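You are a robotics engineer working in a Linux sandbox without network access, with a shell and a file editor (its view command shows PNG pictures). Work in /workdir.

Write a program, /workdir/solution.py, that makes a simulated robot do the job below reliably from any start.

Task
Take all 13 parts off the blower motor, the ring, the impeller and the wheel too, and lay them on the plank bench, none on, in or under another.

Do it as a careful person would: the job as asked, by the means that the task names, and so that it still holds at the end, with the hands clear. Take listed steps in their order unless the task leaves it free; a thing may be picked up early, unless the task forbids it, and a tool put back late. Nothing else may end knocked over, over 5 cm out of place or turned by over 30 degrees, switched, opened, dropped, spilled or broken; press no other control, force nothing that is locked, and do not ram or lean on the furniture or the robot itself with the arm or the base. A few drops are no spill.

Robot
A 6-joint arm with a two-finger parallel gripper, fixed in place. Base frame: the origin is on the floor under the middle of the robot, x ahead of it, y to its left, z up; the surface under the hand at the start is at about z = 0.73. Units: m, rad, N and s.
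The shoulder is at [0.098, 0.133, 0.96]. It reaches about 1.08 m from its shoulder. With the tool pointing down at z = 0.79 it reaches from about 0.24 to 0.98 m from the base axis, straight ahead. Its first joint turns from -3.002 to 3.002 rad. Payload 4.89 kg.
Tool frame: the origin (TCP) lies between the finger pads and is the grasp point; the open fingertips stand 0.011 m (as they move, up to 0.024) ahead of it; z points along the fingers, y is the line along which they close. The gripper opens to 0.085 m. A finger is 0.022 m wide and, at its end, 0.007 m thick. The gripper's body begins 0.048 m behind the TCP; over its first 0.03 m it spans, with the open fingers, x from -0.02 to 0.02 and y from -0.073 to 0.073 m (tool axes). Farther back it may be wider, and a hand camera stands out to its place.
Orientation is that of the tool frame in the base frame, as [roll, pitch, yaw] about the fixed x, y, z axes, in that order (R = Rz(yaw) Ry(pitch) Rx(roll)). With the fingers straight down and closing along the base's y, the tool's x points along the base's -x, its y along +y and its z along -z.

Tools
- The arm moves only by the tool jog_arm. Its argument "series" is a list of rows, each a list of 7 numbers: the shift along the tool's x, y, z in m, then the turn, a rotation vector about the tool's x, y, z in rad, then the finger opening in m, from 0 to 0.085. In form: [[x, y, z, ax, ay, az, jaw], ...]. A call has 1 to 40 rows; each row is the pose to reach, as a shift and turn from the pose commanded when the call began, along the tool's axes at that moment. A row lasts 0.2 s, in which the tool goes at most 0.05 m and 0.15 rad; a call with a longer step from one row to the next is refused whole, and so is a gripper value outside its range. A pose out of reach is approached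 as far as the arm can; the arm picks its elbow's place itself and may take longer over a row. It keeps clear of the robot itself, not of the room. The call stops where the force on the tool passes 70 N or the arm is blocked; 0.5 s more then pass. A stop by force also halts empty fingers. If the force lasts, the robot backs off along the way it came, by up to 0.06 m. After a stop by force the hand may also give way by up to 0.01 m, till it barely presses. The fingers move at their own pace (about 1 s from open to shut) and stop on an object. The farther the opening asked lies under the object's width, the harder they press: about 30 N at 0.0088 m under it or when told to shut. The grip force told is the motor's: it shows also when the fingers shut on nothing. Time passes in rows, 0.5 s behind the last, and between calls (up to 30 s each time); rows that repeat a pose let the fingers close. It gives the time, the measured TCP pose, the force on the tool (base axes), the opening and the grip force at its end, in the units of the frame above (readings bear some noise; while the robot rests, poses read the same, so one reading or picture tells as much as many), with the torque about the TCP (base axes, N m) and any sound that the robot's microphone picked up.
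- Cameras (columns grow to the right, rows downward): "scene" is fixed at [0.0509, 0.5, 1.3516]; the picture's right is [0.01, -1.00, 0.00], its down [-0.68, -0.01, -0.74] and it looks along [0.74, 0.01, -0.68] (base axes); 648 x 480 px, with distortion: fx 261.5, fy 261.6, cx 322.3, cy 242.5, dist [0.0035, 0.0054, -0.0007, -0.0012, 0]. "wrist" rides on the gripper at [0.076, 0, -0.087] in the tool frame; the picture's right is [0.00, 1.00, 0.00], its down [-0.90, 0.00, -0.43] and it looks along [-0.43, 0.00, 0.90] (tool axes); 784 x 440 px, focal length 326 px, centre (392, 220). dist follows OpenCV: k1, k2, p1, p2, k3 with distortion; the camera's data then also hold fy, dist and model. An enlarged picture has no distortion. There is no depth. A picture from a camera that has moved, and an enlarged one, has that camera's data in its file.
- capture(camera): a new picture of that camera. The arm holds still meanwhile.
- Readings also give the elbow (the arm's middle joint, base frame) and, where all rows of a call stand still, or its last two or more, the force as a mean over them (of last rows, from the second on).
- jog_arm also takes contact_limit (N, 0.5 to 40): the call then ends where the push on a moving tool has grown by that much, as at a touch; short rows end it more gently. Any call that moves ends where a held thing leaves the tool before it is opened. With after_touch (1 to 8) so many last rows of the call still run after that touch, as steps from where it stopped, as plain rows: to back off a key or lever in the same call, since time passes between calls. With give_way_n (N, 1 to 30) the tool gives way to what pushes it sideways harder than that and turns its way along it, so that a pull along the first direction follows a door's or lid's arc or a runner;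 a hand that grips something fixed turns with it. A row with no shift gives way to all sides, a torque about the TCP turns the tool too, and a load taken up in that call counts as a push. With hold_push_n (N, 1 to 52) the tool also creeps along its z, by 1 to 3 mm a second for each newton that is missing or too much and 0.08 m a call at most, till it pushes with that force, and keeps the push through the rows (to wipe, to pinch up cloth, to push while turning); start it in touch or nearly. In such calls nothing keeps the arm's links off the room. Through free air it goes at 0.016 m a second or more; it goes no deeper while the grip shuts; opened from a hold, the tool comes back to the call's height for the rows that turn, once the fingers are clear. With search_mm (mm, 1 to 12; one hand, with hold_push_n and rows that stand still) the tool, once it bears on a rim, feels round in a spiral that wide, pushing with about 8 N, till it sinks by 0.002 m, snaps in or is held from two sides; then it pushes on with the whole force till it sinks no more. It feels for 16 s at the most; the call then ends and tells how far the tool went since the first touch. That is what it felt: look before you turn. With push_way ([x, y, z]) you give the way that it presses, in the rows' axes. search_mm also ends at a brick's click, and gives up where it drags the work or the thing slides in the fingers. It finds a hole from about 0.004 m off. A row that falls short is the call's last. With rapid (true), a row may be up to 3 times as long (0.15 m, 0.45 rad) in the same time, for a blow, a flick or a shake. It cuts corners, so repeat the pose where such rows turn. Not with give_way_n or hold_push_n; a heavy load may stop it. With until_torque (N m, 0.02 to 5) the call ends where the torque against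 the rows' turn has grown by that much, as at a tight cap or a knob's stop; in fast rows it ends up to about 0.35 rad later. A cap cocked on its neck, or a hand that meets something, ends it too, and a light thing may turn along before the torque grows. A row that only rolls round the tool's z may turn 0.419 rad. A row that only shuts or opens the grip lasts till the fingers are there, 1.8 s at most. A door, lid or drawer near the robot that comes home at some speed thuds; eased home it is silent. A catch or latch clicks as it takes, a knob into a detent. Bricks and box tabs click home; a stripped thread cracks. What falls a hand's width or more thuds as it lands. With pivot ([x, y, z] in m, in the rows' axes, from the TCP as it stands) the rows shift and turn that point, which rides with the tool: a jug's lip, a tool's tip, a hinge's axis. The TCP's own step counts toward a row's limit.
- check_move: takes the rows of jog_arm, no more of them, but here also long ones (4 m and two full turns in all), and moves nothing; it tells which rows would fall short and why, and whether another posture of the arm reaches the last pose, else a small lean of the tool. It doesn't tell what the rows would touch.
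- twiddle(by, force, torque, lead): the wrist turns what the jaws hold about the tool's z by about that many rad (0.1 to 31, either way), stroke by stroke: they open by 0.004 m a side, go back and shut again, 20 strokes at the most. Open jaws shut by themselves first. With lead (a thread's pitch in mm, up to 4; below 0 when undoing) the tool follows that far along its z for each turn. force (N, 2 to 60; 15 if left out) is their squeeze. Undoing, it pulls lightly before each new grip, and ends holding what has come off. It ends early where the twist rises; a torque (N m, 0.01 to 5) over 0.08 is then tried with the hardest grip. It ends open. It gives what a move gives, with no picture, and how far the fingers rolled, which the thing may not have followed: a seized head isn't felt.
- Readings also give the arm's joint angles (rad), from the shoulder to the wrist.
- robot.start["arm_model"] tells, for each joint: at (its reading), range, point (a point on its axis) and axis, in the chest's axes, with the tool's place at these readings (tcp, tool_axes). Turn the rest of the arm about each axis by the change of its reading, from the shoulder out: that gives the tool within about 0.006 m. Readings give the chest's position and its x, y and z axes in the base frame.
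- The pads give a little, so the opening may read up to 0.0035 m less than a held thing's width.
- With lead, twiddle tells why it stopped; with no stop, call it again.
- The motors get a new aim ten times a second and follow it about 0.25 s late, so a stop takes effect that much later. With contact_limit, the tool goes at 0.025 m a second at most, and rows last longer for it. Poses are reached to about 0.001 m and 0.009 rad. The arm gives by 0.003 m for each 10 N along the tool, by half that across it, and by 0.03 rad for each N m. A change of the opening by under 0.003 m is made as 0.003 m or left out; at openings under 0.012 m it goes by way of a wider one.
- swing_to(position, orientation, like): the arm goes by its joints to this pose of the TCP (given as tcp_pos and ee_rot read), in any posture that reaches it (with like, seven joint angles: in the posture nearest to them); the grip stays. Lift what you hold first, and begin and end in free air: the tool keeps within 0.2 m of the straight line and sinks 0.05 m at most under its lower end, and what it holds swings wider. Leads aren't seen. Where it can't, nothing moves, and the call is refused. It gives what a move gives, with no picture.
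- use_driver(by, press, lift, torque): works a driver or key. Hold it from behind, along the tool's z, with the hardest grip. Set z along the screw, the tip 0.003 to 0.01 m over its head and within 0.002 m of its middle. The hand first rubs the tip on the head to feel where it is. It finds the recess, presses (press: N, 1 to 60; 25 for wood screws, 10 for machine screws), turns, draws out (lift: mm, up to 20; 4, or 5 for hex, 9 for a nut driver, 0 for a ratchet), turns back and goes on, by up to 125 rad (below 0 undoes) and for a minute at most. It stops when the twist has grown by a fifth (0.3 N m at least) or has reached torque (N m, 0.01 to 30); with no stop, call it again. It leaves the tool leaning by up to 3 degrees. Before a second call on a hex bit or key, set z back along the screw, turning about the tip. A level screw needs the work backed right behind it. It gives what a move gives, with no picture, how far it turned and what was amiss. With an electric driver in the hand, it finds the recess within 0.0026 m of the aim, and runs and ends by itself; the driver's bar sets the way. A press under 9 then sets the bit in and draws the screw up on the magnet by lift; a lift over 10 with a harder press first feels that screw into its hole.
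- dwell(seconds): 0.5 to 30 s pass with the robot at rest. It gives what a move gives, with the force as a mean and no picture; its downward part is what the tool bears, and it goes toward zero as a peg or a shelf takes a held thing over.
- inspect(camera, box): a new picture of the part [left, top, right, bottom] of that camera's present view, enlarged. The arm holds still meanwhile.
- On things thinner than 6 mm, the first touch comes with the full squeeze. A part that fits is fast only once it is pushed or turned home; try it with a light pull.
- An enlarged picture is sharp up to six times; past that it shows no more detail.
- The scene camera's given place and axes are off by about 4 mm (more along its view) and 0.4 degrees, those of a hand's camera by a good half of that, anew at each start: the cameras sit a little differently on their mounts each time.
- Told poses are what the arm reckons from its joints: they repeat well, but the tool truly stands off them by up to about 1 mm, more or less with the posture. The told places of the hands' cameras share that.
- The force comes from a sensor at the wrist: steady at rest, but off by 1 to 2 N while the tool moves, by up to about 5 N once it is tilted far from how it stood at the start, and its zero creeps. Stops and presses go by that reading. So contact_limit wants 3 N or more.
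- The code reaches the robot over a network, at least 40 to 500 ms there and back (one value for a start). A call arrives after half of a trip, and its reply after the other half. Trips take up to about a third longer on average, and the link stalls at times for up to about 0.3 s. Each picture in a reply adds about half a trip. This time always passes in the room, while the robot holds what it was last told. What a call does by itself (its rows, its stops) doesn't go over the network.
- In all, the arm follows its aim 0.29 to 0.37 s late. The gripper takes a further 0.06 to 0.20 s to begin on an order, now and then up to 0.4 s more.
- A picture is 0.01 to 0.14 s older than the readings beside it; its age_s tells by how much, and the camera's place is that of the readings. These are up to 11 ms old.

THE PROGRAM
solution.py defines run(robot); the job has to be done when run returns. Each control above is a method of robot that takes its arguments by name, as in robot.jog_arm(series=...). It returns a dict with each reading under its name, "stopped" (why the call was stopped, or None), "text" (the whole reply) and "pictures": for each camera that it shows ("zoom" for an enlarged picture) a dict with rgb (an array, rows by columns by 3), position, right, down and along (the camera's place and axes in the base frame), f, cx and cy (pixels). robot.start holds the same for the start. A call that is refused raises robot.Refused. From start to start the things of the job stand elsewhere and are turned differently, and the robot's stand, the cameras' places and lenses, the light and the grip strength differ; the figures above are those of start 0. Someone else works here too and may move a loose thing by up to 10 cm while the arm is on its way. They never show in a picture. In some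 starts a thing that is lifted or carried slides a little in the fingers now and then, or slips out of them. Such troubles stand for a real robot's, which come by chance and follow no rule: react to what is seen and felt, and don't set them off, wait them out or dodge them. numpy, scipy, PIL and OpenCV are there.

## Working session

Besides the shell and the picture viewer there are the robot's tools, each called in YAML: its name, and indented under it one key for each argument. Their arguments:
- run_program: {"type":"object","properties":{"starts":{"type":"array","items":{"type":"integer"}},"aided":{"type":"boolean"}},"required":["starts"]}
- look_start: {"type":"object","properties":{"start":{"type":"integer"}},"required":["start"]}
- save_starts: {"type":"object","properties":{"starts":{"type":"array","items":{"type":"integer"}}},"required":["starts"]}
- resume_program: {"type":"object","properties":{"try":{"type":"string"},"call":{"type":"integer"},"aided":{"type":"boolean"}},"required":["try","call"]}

Start 0 reads:
time_s: 0.0
tcp_pos: [0.5509, -0.0015, 1.0372]
ee_rot: [-3.14, 0.002, 3.14]
wrist_force: [0.0, 0.0, 0.0]
wrist_torque: [0.0, 0.0, 0.0]
grip_width: 0.0853
grip_force: 0.1
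joint angles: [-0.279, -0.012, 0.0, 1.857, 1.845, 1.571, -0.278]
elbow: [0.057, 0.0081, 1.3849]
chest position: [-0.0001, -0.0001, 0.96]
chest axes: [[1.0, 0.0, 0.0], [0.0, 1.0, 0.0], [0.0, 0.0, 1.0]]
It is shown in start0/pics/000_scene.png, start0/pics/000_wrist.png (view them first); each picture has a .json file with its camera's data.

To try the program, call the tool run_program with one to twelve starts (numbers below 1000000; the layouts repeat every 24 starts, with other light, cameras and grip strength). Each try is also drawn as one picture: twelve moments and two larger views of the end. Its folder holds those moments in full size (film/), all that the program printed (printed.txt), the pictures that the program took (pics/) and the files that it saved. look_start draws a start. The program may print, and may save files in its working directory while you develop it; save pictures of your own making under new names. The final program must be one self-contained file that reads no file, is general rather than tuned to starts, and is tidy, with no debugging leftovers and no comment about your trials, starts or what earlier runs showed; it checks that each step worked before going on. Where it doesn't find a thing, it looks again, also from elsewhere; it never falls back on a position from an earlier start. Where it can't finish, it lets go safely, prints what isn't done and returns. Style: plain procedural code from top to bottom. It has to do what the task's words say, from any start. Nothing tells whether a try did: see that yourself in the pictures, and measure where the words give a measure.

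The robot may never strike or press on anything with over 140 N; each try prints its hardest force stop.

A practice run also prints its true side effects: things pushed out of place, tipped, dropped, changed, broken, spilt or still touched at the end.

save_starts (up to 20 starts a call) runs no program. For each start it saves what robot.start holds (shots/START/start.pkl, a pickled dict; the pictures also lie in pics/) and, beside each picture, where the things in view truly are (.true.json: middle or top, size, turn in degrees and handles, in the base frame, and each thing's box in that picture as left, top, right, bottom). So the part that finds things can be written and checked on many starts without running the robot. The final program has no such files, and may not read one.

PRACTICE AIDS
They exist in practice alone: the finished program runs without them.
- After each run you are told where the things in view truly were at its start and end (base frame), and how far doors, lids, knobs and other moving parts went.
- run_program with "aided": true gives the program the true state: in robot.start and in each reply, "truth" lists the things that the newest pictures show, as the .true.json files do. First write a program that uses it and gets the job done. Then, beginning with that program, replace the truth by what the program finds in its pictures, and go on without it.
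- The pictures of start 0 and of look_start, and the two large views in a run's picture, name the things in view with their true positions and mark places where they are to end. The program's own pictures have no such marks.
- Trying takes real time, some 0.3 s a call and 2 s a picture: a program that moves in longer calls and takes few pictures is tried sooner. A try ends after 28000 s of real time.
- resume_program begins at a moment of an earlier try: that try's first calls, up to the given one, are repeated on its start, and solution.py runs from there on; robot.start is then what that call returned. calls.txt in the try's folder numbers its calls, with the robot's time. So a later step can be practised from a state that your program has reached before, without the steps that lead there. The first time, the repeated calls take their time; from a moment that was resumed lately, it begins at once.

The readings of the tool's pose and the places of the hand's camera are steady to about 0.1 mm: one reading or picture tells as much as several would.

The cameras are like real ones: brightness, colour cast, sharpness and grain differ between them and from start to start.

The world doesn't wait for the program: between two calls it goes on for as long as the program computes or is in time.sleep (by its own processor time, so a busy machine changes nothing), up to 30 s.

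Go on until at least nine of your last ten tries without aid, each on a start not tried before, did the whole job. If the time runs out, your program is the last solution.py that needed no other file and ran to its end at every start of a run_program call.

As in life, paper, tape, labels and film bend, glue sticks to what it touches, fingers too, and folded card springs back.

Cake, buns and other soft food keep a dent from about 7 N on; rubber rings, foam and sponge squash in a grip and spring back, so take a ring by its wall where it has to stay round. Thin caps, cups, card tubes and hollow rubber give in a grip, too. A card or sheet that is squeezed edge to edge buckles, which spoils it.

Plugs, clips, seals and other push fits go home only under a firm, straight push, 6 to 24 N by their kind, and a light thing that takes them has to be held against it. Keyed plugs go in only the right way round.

```bash
cd /workdir; ls -laR . | head -50; cat start0/pics/*.json; nproc; free -g; python3 -c "import numpy, scipy, cv2, PIL; print(numpy.__version__, scipy.__version__, cv2.__version__, PIL.__version__)"; python3 --version
```

```text
.:
total 16
drwxr-xr-x  4 agent agent 4096 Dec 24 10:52 .
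drwxr-xr-x 22 root  root  4096 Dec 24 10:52 ..
drwxr-xr-x  2 agent agent 4096 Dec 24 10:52 pics
drwxr-xr-x  3 agent agent 4096 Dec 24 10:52 start0

./pics:
total 8
drwxr-xr-x 2 agent agent 4096 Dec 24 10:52 .
drwxr-xr-x 4 agent agent 4096 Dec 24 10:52 ..

./start0:
total 12
drwxr-xr-x 3 agent agent 4096 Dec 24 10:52 .
drwxr-xr-x 4 agent agent 4096 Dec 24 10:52 ..
drwxr-xr-x 2 agent agent 4096 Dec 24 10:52 pics

./start0/pics:
total 784
drwxr-xr-x 2 agent agent   4096 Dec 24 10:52 .
drwxr-xr-x 3 agent agent   4096 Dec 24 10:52 ..
-rw-r--r-- 1 agent agent    272 Jan  1  1970 000_scene.json
-rw-r--r-- 1 agent agent 363328 Jan  1  1970 000_scene.png
-rw-r--r-- 1 agent agent    194 Jan  1  1970 000_wrist.json
-rw-r--r-- 1 agent agent 419388 Jan  1  1970 000_wrist.png
{"position": [0.0509, 0.5, 1.3516], "right": [0.0126, -0.9999, 0.0], "down": [-0.6758, -0.0085, -0.737], "along": [0.737, 0.0093, -0.6759], "f": 261.5, "cx": 322.3, "cy": 242.5, "fy": 261.6, "dist": [0.0035, 0.0054, -0.0007, -0.0012, 0], "model": "radial", "age_s": 0.076}{"position": [0.4752, -0.0016, 1.1244], "right": [0.0004, 1.0, 0.0001], "down": [0.9019, -0.0005, 0.4319], "along": [0.4319, -0.0, -0.9019], "f": 326.1, "cx": 392.0, "cy": 220.0, "age_s": 0.076}2
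               total        used        free      shared  buff/cache   available
Mem:               3           0           3           0           0           3
Swap:              0           0           0
2.3.5 1.16.1 4.12.0 12.3.0
Python 3.13.15
```

View /workdir/start0/pics/000_scene.png

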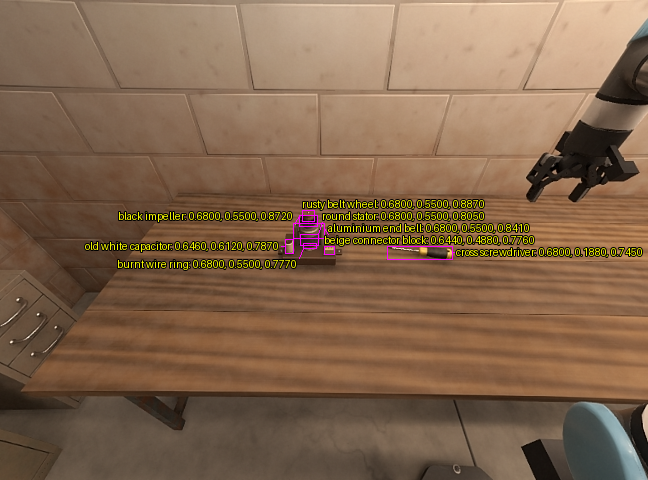

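View /workdir/start0/pics/000_wrist.png

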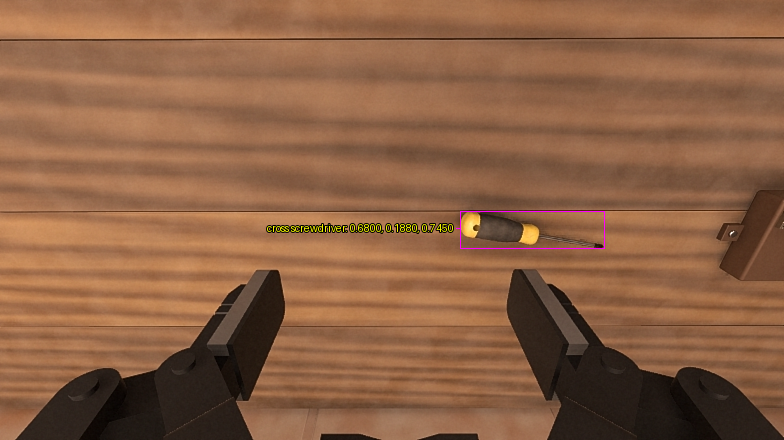

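save_starts:
  starts: [0,1,2,3,4,5,6,7,8,9,10,11,12,13,14,15,16,17,18,19]

```text
shots/0: start.pkl, pics/000_scene.true.json, pics/000_wrist.true.json
shots/1: start.pkl, pics/000_scene.true.json, pics/000_wrist.true.json
shots/2: start.pkl, pics/000_scene.true.json, pics/000_wrist.true.json
shots/3: start.pkl, pics/000_scene.true.json, pics/000_wrist.true.json
shots/4: start.pkl, pics/000_scene.true.json, pics/000_wrist.true.json
shots/5: start.pkl, pics/000_scene.true.json, pics/000_wrist.true.json
shots/6: start.pkl, pics/000_scene.true.json, pics/000_wrist.true.json
shots/7: start.pkl, pics/000_scene.true.json, pics/000_wrist.true.json
shots/8: start.pkl, pics/000_scene.true.json, pics/000_wrist.true.json
shots/9: start.pkl, pics/000_scene.true.json, pics/000_wrist.true.json
shots/10: start.pkl, pics/000_scene.true.json, pics/000_wrist.true.json
shots/11: start.pkl, pics/000_scene.true.json, pics/000_wrist.true.json
shots/12: start.pkl, pics/000_scene.true.json, pics/000_wrist.true.json
shots/13: start.pkl, pics/000_scene.true.json, pics/000_wrist.true.json
shots/14: start.pkl, pics/000_scene.true.json, pics/000_wrist.true.json
shots/15: start.pkl, pics/000_scene.true.json, pics/000_wrist.true.json
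shots/16: start.pkl, pics/000_scene.true.json, pics/000_wrist.true.json
shots/17: start.pkl, pics/000_scene.true.json, pics/000_wrist.true.json
shots/18: start.pkl, pics/000_scene.true.json, pics/000_wrist.true.json
shots/19: start.pkl, pics/000_scene.true.json, pics/000_wrist.true.json
```

look_start:
  start: 1

```text
time_s: 0.0
tcp_pos: [0.56, -0.0216, 1.1157]
ee_rot: [-3.142, 0.002, 3.142]
wrist_force: [0.0, 0.0, 0.0]
wrist_torque: [0.0, 0.0, 0.0]
grip_width: 0.0853
grip_force: 0.0
joint angles: [-0.314, -0.021, 0.0, 1.662, 1.642, 1.571, -0.314]
elbow: [0.053, 0.01, 1.3851]
chest position: [-0.0, 0.0001, 0.9601]
chest axes: [[1.0, 0.0004, 0.0], [-0.0004, 1.0, 0.0], [0.0, 0.0, 1.0]]
pictures: runs/002_start1/pics/000_scene.png, runs/002_start1/pics/000_wrist.png
```

```bash
cd /workdir; ls -R shots/0 runs; cat shots/0/pics/000_scene.true.json; echo; cat shots/0/pics/000_wrist.true.json; python3 -c "
import pickle
d=pickle.load(open('shots/0/start.pkl','rb'))
for k,v in d.items():
    if k=='pictures':
        for c,p in v.items():
            print(c,{a:(b if a!='rgb' else b.shape) for a,b in p.items()})
    else: print(k,repr(v))
"
```

```text
runs:
002_start1

runs/002_start1:
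pics

runs/002_start1/pics:
000_scene.json
000_scene.png
000_wrist.json
000_wrist.png

shots/0:
pics
start.pkl

shots/0/pics:
000_scene.json
000_scene.png
000_scene.true.json
000_wrist.json
000_wrist.png
000_wrist.true.json
{"time_s": 0.0, "things": [{"name": "plank bench", "top": [0.65, 0.06, 0.73], "size": [2.16, 0.78], "yaw": -90.0}, {"name": "burnt wire ring", "centre": [0.68, 0.55, 0.777], "size": [0.047, 0.047, 0.013], "yaw": -90.0, "tilt": 0, "foot_top_z": [0.771, 0.784], "box": [303, 243, 316, 248]}, {"name": "round stator", "centre": [0.68, 0.55, 0.805], "size": [0.058, 0.058, 0.04], "yaw": -90.0, "tilt": 0, "foot_top_z": [0.785, 0.825], "box": [300, 234, 318, 245]}, {"name": "aluminium end bell", "centre": [0.68, 0.55, 0.841], "size": [0.095, 0.062, 0.032], "yaw": -90.0, "tilt": 0, "foot_top_z": [0.825, 0.857], "box": [293, 223, 324, 238]}, {"name": "black impeller", "centre": [0.68, 0.55, 0.872], "size": [0.056, 0.056, 0.014], "yaw": -90.0, "tilt": 0, "foot_top_z": [0.865, 0.879], "box": [299, 215, 317, 226]}, {"name": "rusty belt wheel", "centre": [0.68, 0.55, 0.887], "size": [0.034, 0.034, 0.016], "yaw": -90.0, "tilt": 0, "foot_top_z": [0.879, 0.895], "box": [302, 210, 314, 221]}, {"name": "old white capacitor", "centre": [0.646, 0.612, 0.787], "size": [0.026, 0.026, 0.044], "yaw": -90.0, "tilt": 0, "foot_top_z": [0.765, 0.809], "box": [285, 239, 293, 253]}, {"name": "beige connector block", "centre": [0.644, 0.488, 0.776], "size": [0.03, 0.018, 0.022], "yaw": -90.0, "tilt": 0, "foot_top_z": [0.765, 0.787], "box": [324, 246, 334, 254]}, {"name": "cross screwdriver", "centre": [0.68, 0.188, 0.745], "size": [0.204, 0.034, 0.031], "yaw": 78.0, "tilt": 0, "foot_top_z": [0.73, 0.761], "handles": [[0.668, 0.133, 0.745]], "box": [387, 246, 452, 259]}]}
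{"time_s": 0.0, "things": [{"name": "plank bench", "top": [0.65, 0.06, 0.73], "size": [2.16, 0.78], "yaw": -90.0}, {"name": "burnt wire ring", "centre": [0.68, 0.55, 0.777], "size": [0.047, 0.047, 0.013], "yaw": -90.0, "tilt": 0, "foot_top_z": [0.771, 0.784]}, {"name": "round stator", "centre": [0.68, 0.55, 0.805], "size": [0.058, 0.058, 0.04], "yaw": -90.0, "tilt": 0, "foot_top_z": [0.785, 0.825]}, {"name": "aluminium end bell", "centre": [0.68, 0.55, 0.841], "size": [0.095, 0.062, 0.032], "yaw": -90.0, "tilt": 0, "foot_top_z": [0.825, 0.857]}, {"name": "black impeller", "centre": [0.68, 0.55, 0.872], "size": [0.056, 0.056, 0.014], "yaw": -90.0, "tilt": 0, "foot_top_z": [0.865, 0.879]}, {"name": "rusty belt wheel", "centre": [0.68, 0.55, 0.887], "size": [0.034, 0.034, 0.016], "yaw": -90.0, "tilt": 0, "foot_top_z": [0.879, 0.895]}, {"name": "old white capacitor", "centre": [0.646, 0.612, 0.787], "size": [0.026, 0.026, 0.044], "yaw": -90.0, "tilt": 0, "foot_top_z": [0.765, 0.809]}, {"name": "beige connector block", "centre": [0.644, 0.488, 0.776], "size": [0.03, 0.018, 0.022], "yaw": -90.0, "tilt": 0, "foot_top_z": [0.765, 0.787]}, {"name": "cross screwdriver", "centre": [0.68, 0.188, 0.745], "size": [0.204, 0.034, 0.031], "yaw": 78.0, "tilt": 0, "foot_top_z": [0.73, 0.761], "handles": [[0.668, 0.133, 0.745]], "box": [460, 211, 604, 248]}]}stopped None
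text 'time_s: 0.0\ntcp_pos: [0.5509, -0.0015, 1.0372]\nee_rot: [-3.14, 0.002, 3.14]\nwrist_force: [0.0, 0.0, 0.0]\nwrist_torque: [0.0, 0.0, 0.0]\ngrip_width: 0.0853\ngrip_force: 0.1\njoint angles: [-0.279, -0.012, 0.0, 1.857, 1.845, 1.571, -0.278]\nelbow: [0.057, 0.0081, 1.3849]\nchest position: [-0.0001, -0.0001, 0.96]\nchest axes: [[1.0, 0.0, 0.0], [0.0, 1.0, 0.0], [0.0, 0.0, 1.0]]'
time_s 0.0
tcp_pos [0.5509, -0.0015, 1.0372]
ee_rot [-3.14, 0.002, 3.14]
wrist_force [0.0, 0.0, 0.0]
wrist_torque [0.0, 0.0, 0.0]
grip_width 0.0853
grip_force 0.1
joint angles [-0.279, -0.012, 0.0, 1.857, 1.845, 1.571, -0.278]
elbow [0.057, 0.0081, 1.3849]
chest position [-0.0001, -0.0001, 0.96]
chest axes [[1.0, 0.0, 0.0], [0.0, 1.0, 0.0], [0.0, 0.0, 1.0]]
scene {'position': array([0.0509, 0.5   , 1.3516]), 'right': array([ 0.0126, -0.9999,  0.    ]), 'down': array([-0.6758, -0.0085, -0.737 ]), 'along': array([ 0.737 ,  0.0093, -0.6759]), 'f': 261.5, 'cx': 322.3, 'cy': 242.5, 'fy': 261.6, 'dist': array([ 0.0035,  0.0054, -0.0007, -0.0012,  0.    ]), 'model': 'radial', 'age_s': 0.076, 'rgb': (480, 648, 3)}
wrist {'position': array([ 0.4752, -0.0016,  1.1244]), 'right': array([4.e-04, 1.e+00, 1.e-04]), 'down': array([ 9.019e-01, -5.000e-04,  4.319e-01]), 'along': array([ 0.4319, -0.    , -0.9019]), 'f': 326.1, 'cx': 392.0, 'cy': 220.0, 'age_s': 0.076, 'rgb': (440, 784, 3)}
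arm_model {'at': [-0.27925, -0.01309, 0.0, 1.85703, 1.84551, 1.57132, -0.27821], 'range': [[-2.96706, 2.96706], [-1.65806, 1.95477], [0.0, 0.0], [0.03491, 2.86234], [-1.15192, 4.76475], [-2.96706, 2.96706], [-3.05433, 3.05433]], 'point': [[0.06, 0.0, 0.0], [0.098, 0.1327, 0.0], [0.098, 0.1327, 0.0], [0.0566, 0.0083, 0.425], [0.4195, -0.0958, 0.3192], [0.4545, 0.0263, 0.3192], [0.5507, -0.0013, 0.2194]], 'axis': [[0.0, 0.0, 1.0], [0.2756, 0.9613, 0.0], [0.0, 0.0, 0.0], [0.2756, 0.9613, 0.0], [-0.2756, -0.9613, 0.0], [-0.9613, 0.2756, -0.0016], [0.0014, -0.001, -1.0]], 'slides': [False, False, False, False, False, False, False], 'tcp': [0.5509, -0.0015, 0.0773], 'tool_axes': [[-1.0, 0.001, -0.0014], [0.001, 1.0, -0.001], [0.0014, -0.001, -1.0]]}
```

View /workdir/runs/002_start1/pics/000_scene.png

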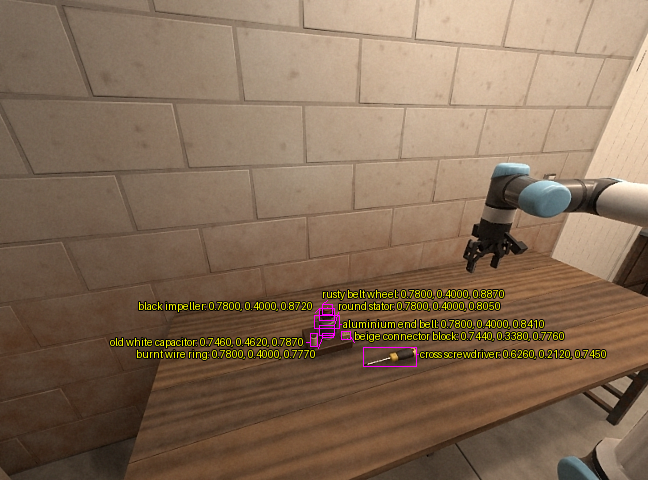

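save_starts:
  starts: [20,21,22,23,24,25,26,27,28,29,30,31]

```text
shots/20: start.pkl, pics/000_scene.true.json, pics/000_wrist.true.json
shots/21: start.pkl, pics/000_scene.true.json, pics/000_wrist.true.json
shots/22: start.pkl, pics/000_scene.true.json, pics/000_wrist.true.json
shots/23: start.pkl, pics/000_scene.true.json, pics/000_wrist.true.json
shots/24: start.pkl, pics/000_scene.true.json, pics/000_wrist.true.json
shots/25: start.pkl, pics/000_scene.true.json, pics/000_wrist.true.json
shots/26: start.pkl, pics/000_scene.true.json, pics/000_wrist.true.json
shots/27: start.pkl, pics/000_scene.true.json, pics/000_wrist.true.json
shots/28: start.pkl, pics/000_scene.true.json, pics/000_wrist.true.json
shots/29: start.pkl, pics/000_scene.true.json, pics/000_wrist.true.json
shots/30: start.pkl, pics/000_scene.true.json, pics/000_wrist.true.json
shots/31: start.pkl, pics/000_scene.true.json, pics/000_wrist.true.json
```

```bash
cd /workdir; cat > summ.py <<'E'
import json,pickle,numpy as np,os
for s in range(32):
    if not os.path.exists(f'shots/{s}'): continue
    d=pickle.load(open(f'shots/{s}/start.pkl','rb'))
    T={}
    for c in ('scene','wrist'):
        for t in json.load(open(f'shots/{s}/pics/000_{c}.true.json'))['things']: T[t['name']]=t
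    print(s,'tcp',d['tcp_pos'],'cam',d['pictures']['scene']['position'],d['pictures']['scene']['along'],d['pictures']['scene']['f'],d['pictures']['wrist']['f'],d['pictures']['wrist']['rgb'].shape, d['chest position'])
    for n,t in T.items():
        print('    ',n,t.get('centre',t.get('top')),t['size'],t['yaw'],t.get('foot_top_z'),t.get('handles',''))
E
python3 summ.py | head -150
```

```text
0 tcp [0.5509, -0.0015, 1.0372] cam [0.0509 0.5    1.3516] [ 0.737   0.0093 -0.6759] 261.5 326.1 (440, 784, 3) [-0.0001, -0.0001, 0.96]
     plank bench [0.65, 0.06, 0.73] [2.16, 0.78] -90.0 None 
     burnt wire ring [0.68, 0.55, 0.777] [0.047, 0.047, 0.013] -90.0 [0.771, 0.784] 
     round stator [0.68, 0.55, 0.805] [0.058, 0.058, 0.04] -90.0 [0.785, 0.825] 
     aluminium end bell [0.68, 0.55, 0.841] [0.095, 0.062, 0.032] -90.0 [0.825, 0.857] 
     black impeller [0.68, 0.55, 0.872] [0.056, 0.056, 0.014] -90.0 [0.865, 0.879] 
     rusty belt wheel [0.68, 0.55, 0.887] [0.034, 0.034, 0.016] -90.0 [0.879, 0.895] 
     old white capacitor [0.646, 0.612, 0.787] [0.026, 0.026, 0.044] -90.0 [0.765, 0.809] 
     beige connector block [0.644, 0.488, 0.776] [0.03, 0.018, 0.022] -90.0 [0.765, 0.787] 
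     cross screwdriver [0.68, 0.188, 0.745] [0.204, 0.034, 0.031] 78.0 [0.73, 0.761] [[0.668, 0.133, 0.745]]
1 tcp [0.56, -0.0216, 1.1157] cam [0.051  0.6497 1.512 ] [ 0.8634 -0.2738 -0.4237] 262.4 326.1 (440, 784, 3) [-0.0, 0.0001, 0.9601]
     plank bench [0.75, -0.09, 0.73] [2.16, 0.78] -90.0 None 
     burnt wire ring [0.78, 0.4, 0.777] [0.047, 0.047, 0.013] -90.0 [0.771, 0.784] 
     round stator [0.78, 0.4, 0.805] [0.058, 0.058, 0.04] -90.0 [0.785, 0.825] 
     aluminium end bell [0.78, 0.4, 0.841] [0.095, 0.062, 0.032] -90.0 [0.825, 0.857] 
     bell screw [0.78, 0.361, 0.842] [0.011, 0.011, 0.015] -90.0 [0.835, 0.85] 
     black impeller [0.78, 0.4, 0.872] [0.056, 0.056, 0.014] -90.0 [0.865, 0.879] 
     rusty belt wheel [0.78, 0.4, 0.887] [0.034, 0.034, 0.016] -90.0 [0.879, 0.895] 
     old white capacitor [0.746, 0.462, 0.787] [0.026, 0.026, 0.044] -90.0 [0.765, 0.809] 
     beige connector block [0.744, 0.338, 0.776] [0.03, 0.018, 0.022] -90.0 [0.765, 0.787] 
     cross screwdriver [0.626, 0.212, 0.745] [0.204, 0.034, 0.031] 88.0 [0.73, 0.761] [[0.624, 0.155, 0.745]]
2 tcp [0.3374, 0.4831, 1.0354] cam [ 0.051  -0.6492  1.3525] [ 0.7753  0.6315 -0.0119] 267.9 326.1 (440, 784, 3) [-0.0001, 0.0001, 0.9601]
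     plank bench [0.7, 0.01, 0.73] [2.16, 0.78] -90.0 None 
     burnt wire ring [0.73, 0.5, 0.777] [0.047, 0.047, 0.013] -90.0 [0.771, 0.784] 
     round stator [0.73, 0.5, 0.805] [0.058, 0.058, 0.04] -90.0 [0.785, 0.825] 
     aluminium end bell [0.73, 0.5, 0.841] [0.095, 0.062, 0.032] -90.0 [0.825, 0.857] 
     black impeller [0.73, 0.5, 0.872] [0.056, 0.056, 0.014] -90.0 [0.865, 0.879] 
     rusty belt wheel [0.73, 0.5, 0.887] [0.034, 0.034, 0.016] -90.0 [0.879, 0.895] 
     old white capacitor [0.696, 0.562, 0.787] [0.026, 0.026, 0.044] -90.0 [0.765, 0.809] 
     beige connector block [0.694, 0.438, 0.776] [0.03, 0.018, 0.022] -90.0 [0.765, 0.787] 
3 tcp [0.6281, -0.1512, 1.0317] cam [0.0511 0.6499 1.512 ] [ 0.9227 -0.14   -0.3593] 261.8 326.1 (440, 784, 3) [-0.0001, -0.0002, 0.9602]
     plank bench [0.65, -0.04, 0.73] [2.16, 0.78] -90.0 None 
     burnt wire ring [0.68, 0.45, 0.777] [0.047, 0.047, 0.013] -90.0 [0.771, 0.784] 
     round stator [0.68, 0.45, 0.805] [0.058, 0.058, 0.04] -90.0 [0.785, 0.825] 
     aluminium end bell [0.68, 0.45, 0.841] [0.095, 0.062, 0.032] -90.0 [0.825, 0.857] 
     black impeller [0.68, 0.45, 0.872] [0.056, 0.056, 0.014] -90.0 [0.865, 0.879] 
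     rusty belt wheel [0.68, 0.45, 0.887] [0.034, 0.034, 0.016] -90.0 [0.879, 0.895] 
     old white capacitor [0.646, 0.512, 0.787] [0.026, 0.026, 0.044] -90.0 [0.765, 0.809] 
     beige connector block [0.644, 0.388, 0.776] [0.03, 0.018, 0.022] -90.0 [0.765, 0.787] 
     cross screwdriver [0.634, 0.146, 0.745] [0.204, 0.034, 0.031] 114.0 [0.73, 0.761] [[0.657, 0.095, 0.745]]
4 tcp [0.5967, 0.1431, 1.1037] cam [0.0511 0.4997 1.3521] [ 0.9078 -0.249  -0.3374] 301.1 326.1 (440, 784, 3) [-0.0001, 0.0, 0.96]
     plank bench [0.7, -0.09, 0.73] [2.16, 0.78] -90.0 None 
     burnt wire ring [0.73, 0.4, 0.777] [0.047, 0.047, 0.013] -90.0 [0.771, 0.784] 
     round stator [0.73, 0.4, 0.805] [0.058, 0.058, 0.04] -90.0 [0.785, 0.825] 
     aluminium end bell [0.73, 0.4, 0.841] [0.095, 0.062, 0.032] -90.0 [0.825, 0.857] 
     bell screw [0.73, 0.361, 0.842] [0.011, 0.011, 0.015] -90.0 [0.835, 0.85] 
     black impeller [0.73, 0.4, 0.872] [0.056, 0.056, 0.014] -90.0 [0.865, 0.879] 
     rusty belt wheel [0.73, 0.4, 0.887] [0.034, 0.034, 0.016] -90.0 [0.879, 0.895] 
     old white capacitor [0.696, 0.462, 0.787] [0.026, 0.026, 0.044] -90.0 [0.765, 0.809] 
     beige connector block [0.694, 0.338, 0.776] [0.03, 0.018, 0.022] -90.0 [0.765, 0.787] 
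     cross screwdriver [0.739, 0.153, 0.745] [0.204, 0.034, 0.031] 102.0 [0.73, 0.761] [[0.751, 0.098, 0.745]]
5 tcp [0.5601, 0.2121, 1.0716] cam [ 0.0506 -0.6489  1.3523] [ 0.477   0.8666 -0.1462] 258.2 326.1 (440, 784, 3) [-0.0001, 0.0001, 0.9602]
     plank bench [0.6, -0.04, 0.73] [2.16, 0.78] -90.0 None 
     burnt wire ring [0.63, 0.45, 0.777] [0.047, 0.047, 0.013] -90.0 [0.771, 0.784] 
     round stator [0.63, 0.45, 0.805] [0.058, 0.058, 0.04] -90.0 [0.785, 0.825] 
     cage rotor [0.63, 0.45, 0.837] [0.032, 0.032, 0.12] -90.0 [0.777, 0.897] 
     aluminium end bell [0.63, 0.45, 0.841] [0.095, 0.062, 0.032] -90.0 [0.825, 0.857] 
     bell screw [0.63, 0.41, 0.842] [0.011, 0.011, 0.015] -90.0 [0.835, 0.85] 
     black impeller [0.63, 0.45, 0.872] [0.056, 0.056, 0.014] -90.0 [0.865, 0.879] 
     rusty belt wheel [0.63, 0.45, 0.887] [0.034, 0.034, 0.016] -90.0 [0.879, 0.895] 
     old white capacitor [0.596, 0.512, 0.787] [0.026, 0.026, 0.044] -90.0 [0.765, 0.809] 
     beige connector block [0.594, 0.388, 0.776] [0.03, 0.018, 0.022] -90.0 [0.765, 0.787] 
     cross screwdriver [0.579, 0.178, 0.745] [0.204, 0.034, 0.031] 117.0 [0.73, 0.761] [[0.605, 0.128, 0.745]]
6 tcp [0.1203, 0.4651, 1.0544] cam [ 0.0506 -0.6491  1.3522] [ 0.545   0.7865 -0.2906] 335.0 326.1 (440, 784, 3) [0.0001, 0.0003, 0.9601]
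     plank bench [0.6, -0.04, 0.73] [2.16, 0.78] -90.0 None 
     burnt wire ring [0.63, 0.45, 0.777] [0.047, 0.047, 0.013] -90.0 [0.771, 0.784] 
     round stator [0.63, 0.45, 0.805] [0.058, 0.058, 0.04] -90.0 [0.785, 0.825] 
     aluminium end bell [0.63, 0.45, 0.841] [0.095, 0.062, 0.032] -90.0 [0.825, 0.857] 
     black impeller [0.63, 0.45, 0.872] [0.056, 0.056, 0.014] -90.0 [0.865, 0.879] 
     rusty belt wheel [0.63, 0.45, 0.887] [0.034, 0.034, 0.016] -90.0 [0.879, 0.895] 
     old white capacitor [0.596, 0.512, 0.787] [0.026, 0.026, 0.044] -90.0 [0.765, 0.809] 
     beige connector block [0.594, 0.388, 0.776] [0.03, 0.018, 0.022] -90.0 [0.765, 0.787] 
7 tcp [0.6039, -0.0686, 1.1275] cam [ 0.0524 -0.6471  1.3509] [ 0.5885  0.7078 -0.3908] 313.8 326.1 (440, 784, 3) [0.0, -0.0001, 0.9601]
     plank bench [0.65, -0.04, 0.73] [2.16, 0.78] -90.0 None 
     burnt wire ring [0.68, 0.45, 0.777] [0.047, 0.047, 0.013] -90.0 [0.771, 0.784] 
     round stator [0.68, 0.45, 0.805] [0.058, 0.058, 0.04] -90.0 [0.785, 0.825] 
     aluminium end bell [0.68, 0.45, 0.841] [0.095, 0.062, 0.032] -90.0 [0.825, 0.857] 
     black impeller [0.68, 0.45, 0.872] [0.056, 0.056, 0.014] -90.0 [0.865, 0.879] 
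     rusty belt wheel [0.68, 0.45, 0.887] [0.034, 0.034, 0.016] -90.0 [0.879, 0.895] 
     old white capacitor [0.646, 0.512, 0.787] [0.026, 0.026, 0.044] -90.0 [0.765, 0.809] 
     beige connector block [0.644, 0.388, 0.776] [0.03, 0.018, 0.022] -90.0 [0.765, 0.787] 
8 tcp [0.5574, -0.0586, 1.1266] cam [0.0511 0.4997 1.352 ] [ 0.876  -0.2838 -0.39  ] 245.0 326.1 (440, 784, 3) [-0.0001, 0.0001, 0.9601]
     plank bench [0.7, -0.04, 0.73] [2.16, 0.78] -90.0 None 
     burnt wire ring [0.73, 0.45, 0.777] [0.047, 0.047, 0.013] -90.0 [0.771, 0.784] 
     round stator [0.73, 0.45, 0.805] [0.058, 0.058, 0.04] -90.0 [0.785, 0.825] 
     aluminium end bell [0.73, 0.45, 0.841] [0.095, 0.062, 0.032] -90.0 [0.825, 0.857] 
     bell screw [0.73, 0.411, 0.842] [0.011, 0.011, 0.015] -90.0 [0.835, 0.85] 
     black impeller [0.73, 0.45, 0.872] [0.056, 0.056, 0.014] -90.0 [0.865, 0.879] 
     rusty belt wheel [0.73, 0.45, 0.887] [0.034, 0.034, 0.016] -90.0 [0.879, 0.895] 
     old white capacitor [0.696, 0.512, 0.787] [0.026, 0.026, 0.044] -90.0 [0.765, 0.809] 
     beige connector block [0.694, 0.388, 0.776] [0.03, 0.018, 0.022] -90.0 [0.765, 0.787] 
9 tcp [0.4676, 0.1945, 1.0683] cam [ 0.2205 -0.6491  1.3518] [ 0.4054  0.671  -0.6209] 245.0 326.1 (440, 784, 3) [0.0002, 0.0, 0.9602]
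     plank bench [0.65, -0.19, 0.73] [2.16, 0.78] -90.0 None 
     burnt wire ring [0.68, 0.3, 0.777] [0.047, 0.047, 0.013] -90.0 [0.771, 0.784] 
     round stator [0.68, 0.3, 0.805] [0.058, 0.058, 0.04] -90.0 [0.785, 0.825] 
     aluminium end bell [0.68, 0.3, 0.841] [0.095, 0.062, 0.032] -90.0 [0.825, 0.857] 
     bell screw [0.68, 0.26, 0.842] [0.011, 0.011, 0.015] -90.0 [0.835, 0.85] 
     black impeller [0.68, 0.3, 0.872] [0.056, 0.056, 0.014] -90.0 [0.865, 0.879] 
     rusty belt wheel [0.68, 0.3, 0.887] [0.034, 0.034, 0.016] -90.0 [0.879, 0.895] 
     old white capacitor [0.646, 0.362, 0.787] [0.026, 0.026, 0.044] -90.0 [0.765, 0.809] 
     beige connector block [0.644, 0.238, 0.776] [0.03, 0.018, 0.022] -90.0 [0.765, 0.787] 
     cross screwdriver [0.641, -0.022, 0.745] [0.204, 0.034, 0.031] 78.0 [0.73, 0.761] [[0.629, -0.077, 0.745]]
10 tcp [0.3465, 0.3182, 1.1317] cam [0.0509 0.4996 1.3518] [ 0.742  -0.3416 -0.5769] 273.5 326.1 (440, 784, 3) [-0.0001, -0.0001, 0.9599]
     plank bench [0.6, 0.01, 0.73] [2.16, 0.78] -90.0 None 
     burnt wire ring [0.63, 0.5, 0.777] [0.047, 0.047, 0.013] -90.0 [0.771, 0.784] 
     round stator [0.63, 0.5, 0.805] [0.058, 0.058, 0.04] -90.0 [0.785, 0.825] 
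     aluminium end bell [0.63, 0.5, 0.841] [0.095, 0.062, 0.032] -90.0 [0.825, 0.857] 
     bell screw [0.63, 0.46, 0.842] [0.011, 0.011, 0.015] -90.0 [0.835, 0.85] 
     black impeller [0.63, 0.5, 0.872] [0.056, 0.056, 0.014] -90.0 [0.865, 0.879] 
     rusty belt wheel [0.63, 0.5, 0.887] [0.034, 0.034, 0.016] -90.0 [0.879, 0.895] 
     old white capacitor [0.596, 0.562, 0.787] [0.026, 0.026, 0.044] -90.0 [0.765, 0.809] 
     beige connector block [0.594, 0.438, 0.776] [0.03, 0.018, 0.022] -90.0 [0.765, 0.787] 
11 tcp [0.5493, 0.2695, 1.0425] cam [0.0508 0.4998 1.3516] [ 0.6704 -0.1205 -0.7321] 301.8 326.1 (440, 784, 3) [-0.0001, 0.0001, 0.9601]
     plank bench [0.6, -0.04, 0.73] [2.16, 0.78] -90.0 None 
     burnt wire ring [0.63, 0.45, 0.777] [0.047, 0.047, 0.013] -90.0 [0.771, 0.784] 
     round stator [0.63, 0.45, 0.805] [0.058, 0.058, 0.04] -90.0 [0.785, 0.825] 
     cage rotor [0.63, 0.45, 0.837] [0.032, 0.032, 0.12] -90.0 [0.777, 0.897] 
     aluminium end bell [0.63, 0.45, 0.841] [0.095, 0.062, 0.032] -90.0 [0.825, 0.857] 
     bell screw [0.63, 0.41, 0.842] [0.011, 0.011, 0.015] -90.0 [0.835, 0.85] 
     black impeller [0.63, 0.45, 0.872] [0.056, 0.056, 0.014] -90.0 [0.865, 0.879] 
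     rusty belt wheel [0.63, 0.45, 0.887] [0.034, 0.034, 0.016] -90.0 [0.879, 0.895] 
     old white capacitor [0.596, 0.512, 0.787] [0.026, 0.026, 0.044] -90.0 [0.765, 0.809] 
     beige connector block [0.594, 0.388, 0.776] [0.03, 0.018, 0.022] -90.0 [0.765, 0.787] 
     cross screwdriver [0.636, 0.068, 0.745] [0.204, 0.034, 0.031] 122.0 [0.73, 0.761] [[0.666, 0.02, 0.745]]
12 tcp [0.3064, 0.4477, 1.0449] cam [ 0.0502 -0.6488  1.3524] [ 0.1255  0.9821 -0.1406] 291.6 326.1 (440, 784, 3) [-0.0001, 0.0002, 0.9601]
     plank bench [0.65, 0.01, 0.73] [2.16, 0.78] -90.0 None 
     burnt wire ring [0.68, 0.5, 0.777] [0.047, 0.047, 0.013] -90.0 [0.771, 0.784] 
     round stator [0.68, 0.5, 0.805] [0.058, 0.058, 0.04] -90.0 [0.785, 0.825] 
     aluminium end bell [0.68, 0.5, 0.841] [0.095, 0.062, 0.032] -90.0 [0.825, 0.857] 
     bell screw [0.68, 0.46, 0.842] [0.011, 0.011, 0.015] -90.0 [0.835, 0.85] 
     black impeller [0.68, 0.5, 0.872] [0.056, 0.056, 0.014] -90.0 [0.865, 0.879] 
     rusty belt wheel [0.68, 0.5, 0.887] [0.034, 0.034, 0.016] -90.0 [0.879, 0.895] 
     old white capacitor [0.646, 0.562, 0.787] [0.026, 0.026, 0.044] -90.0 [0.765, 0.809] 
     beige connector block [0.644, 0.438, 0.776] [0.03, 0.018, 0.022] -90.0 [0.765, 0.787] 
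13 tcp [0.5875, 0.2056, 1.0604] cam [0.0504 0.6491 1.3517] [ 0.3028 -0.6871 -0.6605] 289.0 326.1 (440, 784, 3) [-0.0, -0.0002, 0.96]
     plank bench [0.7, -0.54, 0.73] [2.16, 0.78] -90.0 None 
     burnt wire ring [0.73, -0.05, 0.777] [0.047, 0.047, 0.013] -90.0 [0.771, 0.784] 
     round stator [0.73, -0.05, 0.805] [0.058, 0.058, 0.04] -90.0 [0.785, 0.825] 
     aluminium end bell [0.73, -0.05, 0.841] [0.095, 0.062, 0.032] -90.0 [0.825, 0.857] 
     bell screw [0.73, -0.01, 0.842] [0.011, 0.011, 0.015] -90.0 [0.835, 0.85] 
     black impeller [0.73, -0.05, 0.872] [0.056, 0.056, 0.014] -90.0 [0.865, 0.879] 
     rusty belt wheel [0.73, -0.05, 0.887] [0.034, 0.034, 0.016] -90.0 [0.879, 0.895] 
     old white capacitor [0.696, 0.012, 0.787] [0.026, 0.026, 0.044] -90.0 [0.765, 0.809] 
     beige connector block [0.694, -0.112, 0.776] [0.03, 0.018, 0.022] -90.0 [0.765, 0.787] 
14 tcp [0.1975, 0.4501, 1.05] cam [0.0508 0.4997 1.3517] [ 0.7042 -0.2378 -0.6689] 301.2 326.1 (440, 784, 3) [0.0002, -0.0, 0.96]
     plank bench [0.7, 0.06, 0.73] [2.16, 0.78] -90.0 None 
     burnt wire ring [0.73, 0.55, 0.777] [0.047, 0.047, 0.013] -90.0 [0.771, 0.784] 
     round stator [0.73, 0.55, 0.805] [0.058, 0.058, 0.04] -90.0 [0.785, 0.825] 
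     aluminium end bell [0.73, 0.55, 0.841] [0.095, 0.062, 0.032] -90.0 [0.825, 0.857] 
     black impeller [0.73, 0.55, 0.872] [0.056, 0.056, 0.014] -90.0 [0.865, 0.879] Traceback (most recent call last):
  File "/workdir/summ.py", line 10, in <module>
    print('    ',n,t.get('centre',t.get('top')),t['size'],t['yaw'],t.get('foot_top_z'),t.get('handles',''))
    ~~~~~^^^^^^^^^^^^^^^^^^^^^^^^^^^^^^^^^^^^^^^^^^^^^^^^^^^^^^^^^^^^^^^^^^^^^^^^^^^^^^^^^^^^^^^^^^^^^^^^^^
BrokenPipeError: [Errno 32] Broken pipe
```

```bash
cd /workdir; cat > summ.py <<'E'
import json,pickle,numpy as np,os
names={}
for s in range(32):
    if not os.path.exists(f'shots/{s}'): continue
    d=pickle.load(open(f'shots/{s}/start.pkl','rb'))
    T={}
    for c in ('scene','wrist'):
        for t in json.load(open(f'shots/{s}/pics/000_{c}.true.json'))['things']: T[t['name']]=t
    m=np.array(T['round stator']['centre']) if 'round stator' in T else None
    sd=T.get('cross screwdriver')
    print(s,'tcp',np.round(d['tcp_pos'],2),np.round(d['ee_rot'],2),'motor',m,T['round stator']['yaw'] if m is not None else '', 'bench',T['plank bench']['top'],T['plank bench']['yaw'],'drv',(np.round(np.array(sd['centre'])-m,3),sd['yaw']) if sd else None)
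    for n,t in T.items():
        if n not in('plank bench','cross screwdriver'):
            names.setdefault(n,set()).add((tuple(np.round(np.array(t['centre'])-m,3).tolist()),tuple(t['size']),t['yaw']))
for n in names: print(n,names[n])
E
python3 summ.py
python3 - <<'E'
import cv2,numpy as np
ims=[cv2.imread(f'/workdir/shots/{s}/pics/000_scene.png') for s in range(24)]
print(set(i.shape for i in ims))
ims=[cv2.resize(i,(486,360)) for i in ims]
for k in range(2):
    cv2.imwrite(f'/workdir/pics/m{k}.png',np.vstack([np.hstack(ims[k*12+r*4:k*12+r*4+4]) for r in range(3)]))
E
```

```text
0 tcp [ 0.55 -0.    1.04] [-3.14  0.    3.14] motor [0.68  0.55  0.805] -90.0 bench [0.65, 0.06, 0.73] -90.0 drv (array([ 0.   , -0.362, -0.06 ]), 78.0)
1 tcp [ 0.56 -0.02  1.12] [-3.14  0.    3.14] motor [0.78  0.4   0.805] -90.0 bench [0.75, -0.09, 0.73] -90.0 drv (array([-0.154, -0.188, -0.06 ]), 88.0)
2 tcp [0.34 0.48 1.04] [-3.14  0.    3.14] motor [0.73  0.5   0.805] -90.0 bench [0.7, 0.01, 0.73] -90.0 drv None
3 tcp [ 0.63 -0.15  1.03] [ 3.14  0.   -3.14] motor [0.68  0.45  0.805] -90.0 bench [0.65, -0.04, 0.73] -90.0 drv (array([-0.046, -0.304, -0.06 ]), 114.0)
4 tcp [0.6  0.14 1.1 ] [-3.14  0.   -3.14] motor [0.73  0.4   0.805] -90.0 bench [0.7, -0.09, 0.73] -90.0 drv (array([ 0.009, -0.247, -0.06 ]), 102.0)
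5 tcp [0.56 0.21 1.07] [-3.14  0.   -3.14] motor [0.63  0.45  0.805] -90.0 bench [0.6, -0.04, 0.73] -90.0 drv (array([-0.051, -0.272, -0.06 ]), 117.0)
6 tcp [0.12 0.47 1.05] [ 3.14  0.   -3.14] motor [0.63  0.45  0.805] -90.0 bench [0.6, -0.04, 0.73] -90.0 drv None
7 tcp [ 0.6  -0.07  1.13] [-3.14  0.    3.14] motor [0.68  0.45  0.805] -90.0 bench [0.65, -0.04, 0.73] -90.0 drv None
8 tcp [ 0.56 -0.06  1.13] [-3.14  0.   -3.14] motor [0.73  0.45  0.805] -90.0 bench [0.7, -0.04, 0.73] -90.0 drv None
9 tcp [0.47 0.19 1.07] [-3.14  0.    3.14] motor [0.68  0.3   0.805] -90.0 bench [0.65, -0.19, 0.73] -90.0 drv (array([-0.039, -0.322, -0.06 ]), 78.0)
10 tcp [0.35 0.32 1.13] [3.14 0.   3.14] motor [0.63  0.5   0.805] -90.0 bench [0.6, 0.01, 0.73] -90.0 drv None
11 tcp [0.55 0.27 1.04] [ 3.14  0.   -3.14] motor [0.63  0.45  0.805] -90.0 bench [0.6, -0.04, 0.73] -90.0 drv (array([ 0.006, -0.382, -0.06 ]), 122.0)
12 tcp [0.31 0.45 1.04] [3.14 0.   3.14] motor [0.68  0.5   0.805] -90.0 bench [0.65, 0.01, 0.73] -90.0 drv None
13 tcp [0.59 0.21 1.06] [-3.14  0.    3.14] motor [ 0.73  -0.05   0.805] -90.0 bench [0.7, -0.54, 0.73] -90.0 drv None
14 tcp [0.2  0.45 1.05] [ 3.14  0.   -3.14] motor [0.73  0.55  0.805] -90.0 bench [0.7, 0.06, 0.73] -90.0 drv None
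15 tcp [ 0.56 -0.06  1.08] [-3.14  0.    3.14] motor [0.63  0.4   0.805] -90.0 bench [0.6, -0.09, 0.73] -90.0 drv (array([-0.107, -0.216, -0.06 ]), 121.0)
16 tcp [ 0.59 -0.08  1.05] [ 3.14  0.   -3.14] motor [0.73  0.55  0.805] -90.0 bench [0.7, 0.06, 0.73] -90.0 drv None
17 tcp [0.4  0.45 1.03] [ 3.14 -0.    3.14] motor [0.73  0.45  0.805] -90.0 bench [0.7, -0.04, 0.73] -90.0 drv None
18 tcp [0.62 0.1  1.11] [ 3.14  0.   -3.14] motor [0.73  0.55  0.805] -90.0 bench [0.7, 0.06, 0.73] -90.0 drv (array([-0.05 , -0.304, -0.06 ]), 120.0)
19 tcp [0.17 0.6  1.1 ] [ 3.14  0.   -3.14] motor [0.73  0.5   0.805] -90.0 bench [0.7, 0.01, 0.73] -90.0 drv None
20 tcp [0.58 0.29 1.04] [-3.14  0.   -3.14] motor [0.63  0.45  0.805] -90.0 bench [0.6, -0.04, 0.73] -90.0 drv (array([-0.023, -0.253, -0.06 ]), 126.0)
21 tcp [0.45 0.21 1.09] [ 3.14  0.   -3.14] motor [0.63  0.45  0.805] -90.0 bench [0.6, -0.04, 0.73] -90.0 drv (array([-0.102, -0.245, -0.06 ]), 111.0)
22 tcp [0.3  0.33 1.1 ] [-3.14  0.    3.14] motor [0.68  0.45  0.805] -90.0 bench [0.65, -0.04, 0.73] -90.0 drv None
23 tcp [0.53 0.16 1.13] [3.14 0.   3.14] motor [0.63  0.5   0.805] -90.0 bench [0.6, 0.01, 0.73] -90.0 drv (array([ 0.002, -0.312, -0.06 ]), 67.0)
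24 tcp [0.56 0.04 1.04] [ 3.14  0.   -3.14] motor [0.68  0.55  0.805] -90.0 bench [0.65, 0.06, 0.73] -90.0 drv (array([ 0.   , -0.362, -0.06 ]), 78.0)
25 tcp [0.64 0.08 1.09] [ 3.14  0.   -3.14] motor [0.78  0.4   0.805] -90.0 bench [0.75, -0.09, 0.73] -90.0 drv (array([-0.154, -0.188, -0.06 ]), 88.0)
26 tcp [0.42 0.26 1.07] [-3.14  0.    3.14] motor [0.73  0.5   0.805] -90.0 bench [0.7, 0.01, 0.73] -90.0 drv (array([-0.119, -0.228, -0.06 ]), 73.0)
27 tcp [0.42 0.45 1.08] [-3.14  0.   -3.14] motor [0.68  0.45  0.805] -90.0 bench [0.65, -0.04, 0.73] -90.0 drv None
28 tcp [0.46 0.35 1.1 ] [ 3.14  0.   -3.14] motor [0.73  0.4   0.805] -90.0 bench [0.7, -0.09, 0.73] -90.0 drv None
29 tcp [0.62 0.04 1.06] [-3.14  0.   -3.14] motor [0.63  0.45  0.805] -90.0 bench [0.6, -0.04, 0.73] -90.0 drv (array([-0.051, -0.272, -0.06 ]), 117.0)
30 tcp [0.35 0.52 1.1 ] [-3.14  0.    3.14] motor [0.63  0.45  0.805] -90.0 bench [0.6, -0.04, 0.73] -90.0 drv None
31 tcp [0.56 0.3  1.03] [ 3.14  0.   -3.14] motor [0.68  0.45  0.805] -90.0 bench [0.65, -0.04, 0.73] -90.0 drv (array([-0.155, -0.237, -0.06 ]), 70.0)
burnt wire ring {((0.0, 0.0, -0.028), (0.047, 0.047, 0.013), -90.0)}
round stator {((0.0, 0.0, 0.0), (0.058, 0.058, 0.04), -90.0)}
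aluminium end bell {((0.0, 0.0, 0.036), (0.095, 0.062, 0.032), -90.0)}
black impeller {((0.0, 0.0, 0.067), (0.056, 0.056, 0.014), -90.0)}
rusty belt wheel {((0.0, 0.0, 0.082), (0.034, 0.034, 0.016), -90.0)}
old white capacitor {((-0.034, 0.062, -0.018), (0.026, 0.026, 0.044), -90.0)}
beige connector block {((-0.036, -0.062, -0.029), (0.03, 0.018, 0.022), -90.0)}
bell screw {((0.0, -0.039, 0.037), (0.011, 0.011, 0.015), -90.0), ((0.0, -0.04, 0.037), (0.011, 0.011, 0.015), -90.0), ((0.0, 0.04, 0.037), (0.011, 0.011, 0.015), -90.0)}
cage rotor {((0.0, 0.0, 0.032), (0.032, 0.032, 0.12), -90.0)}
{(480, 648, 3)}
```

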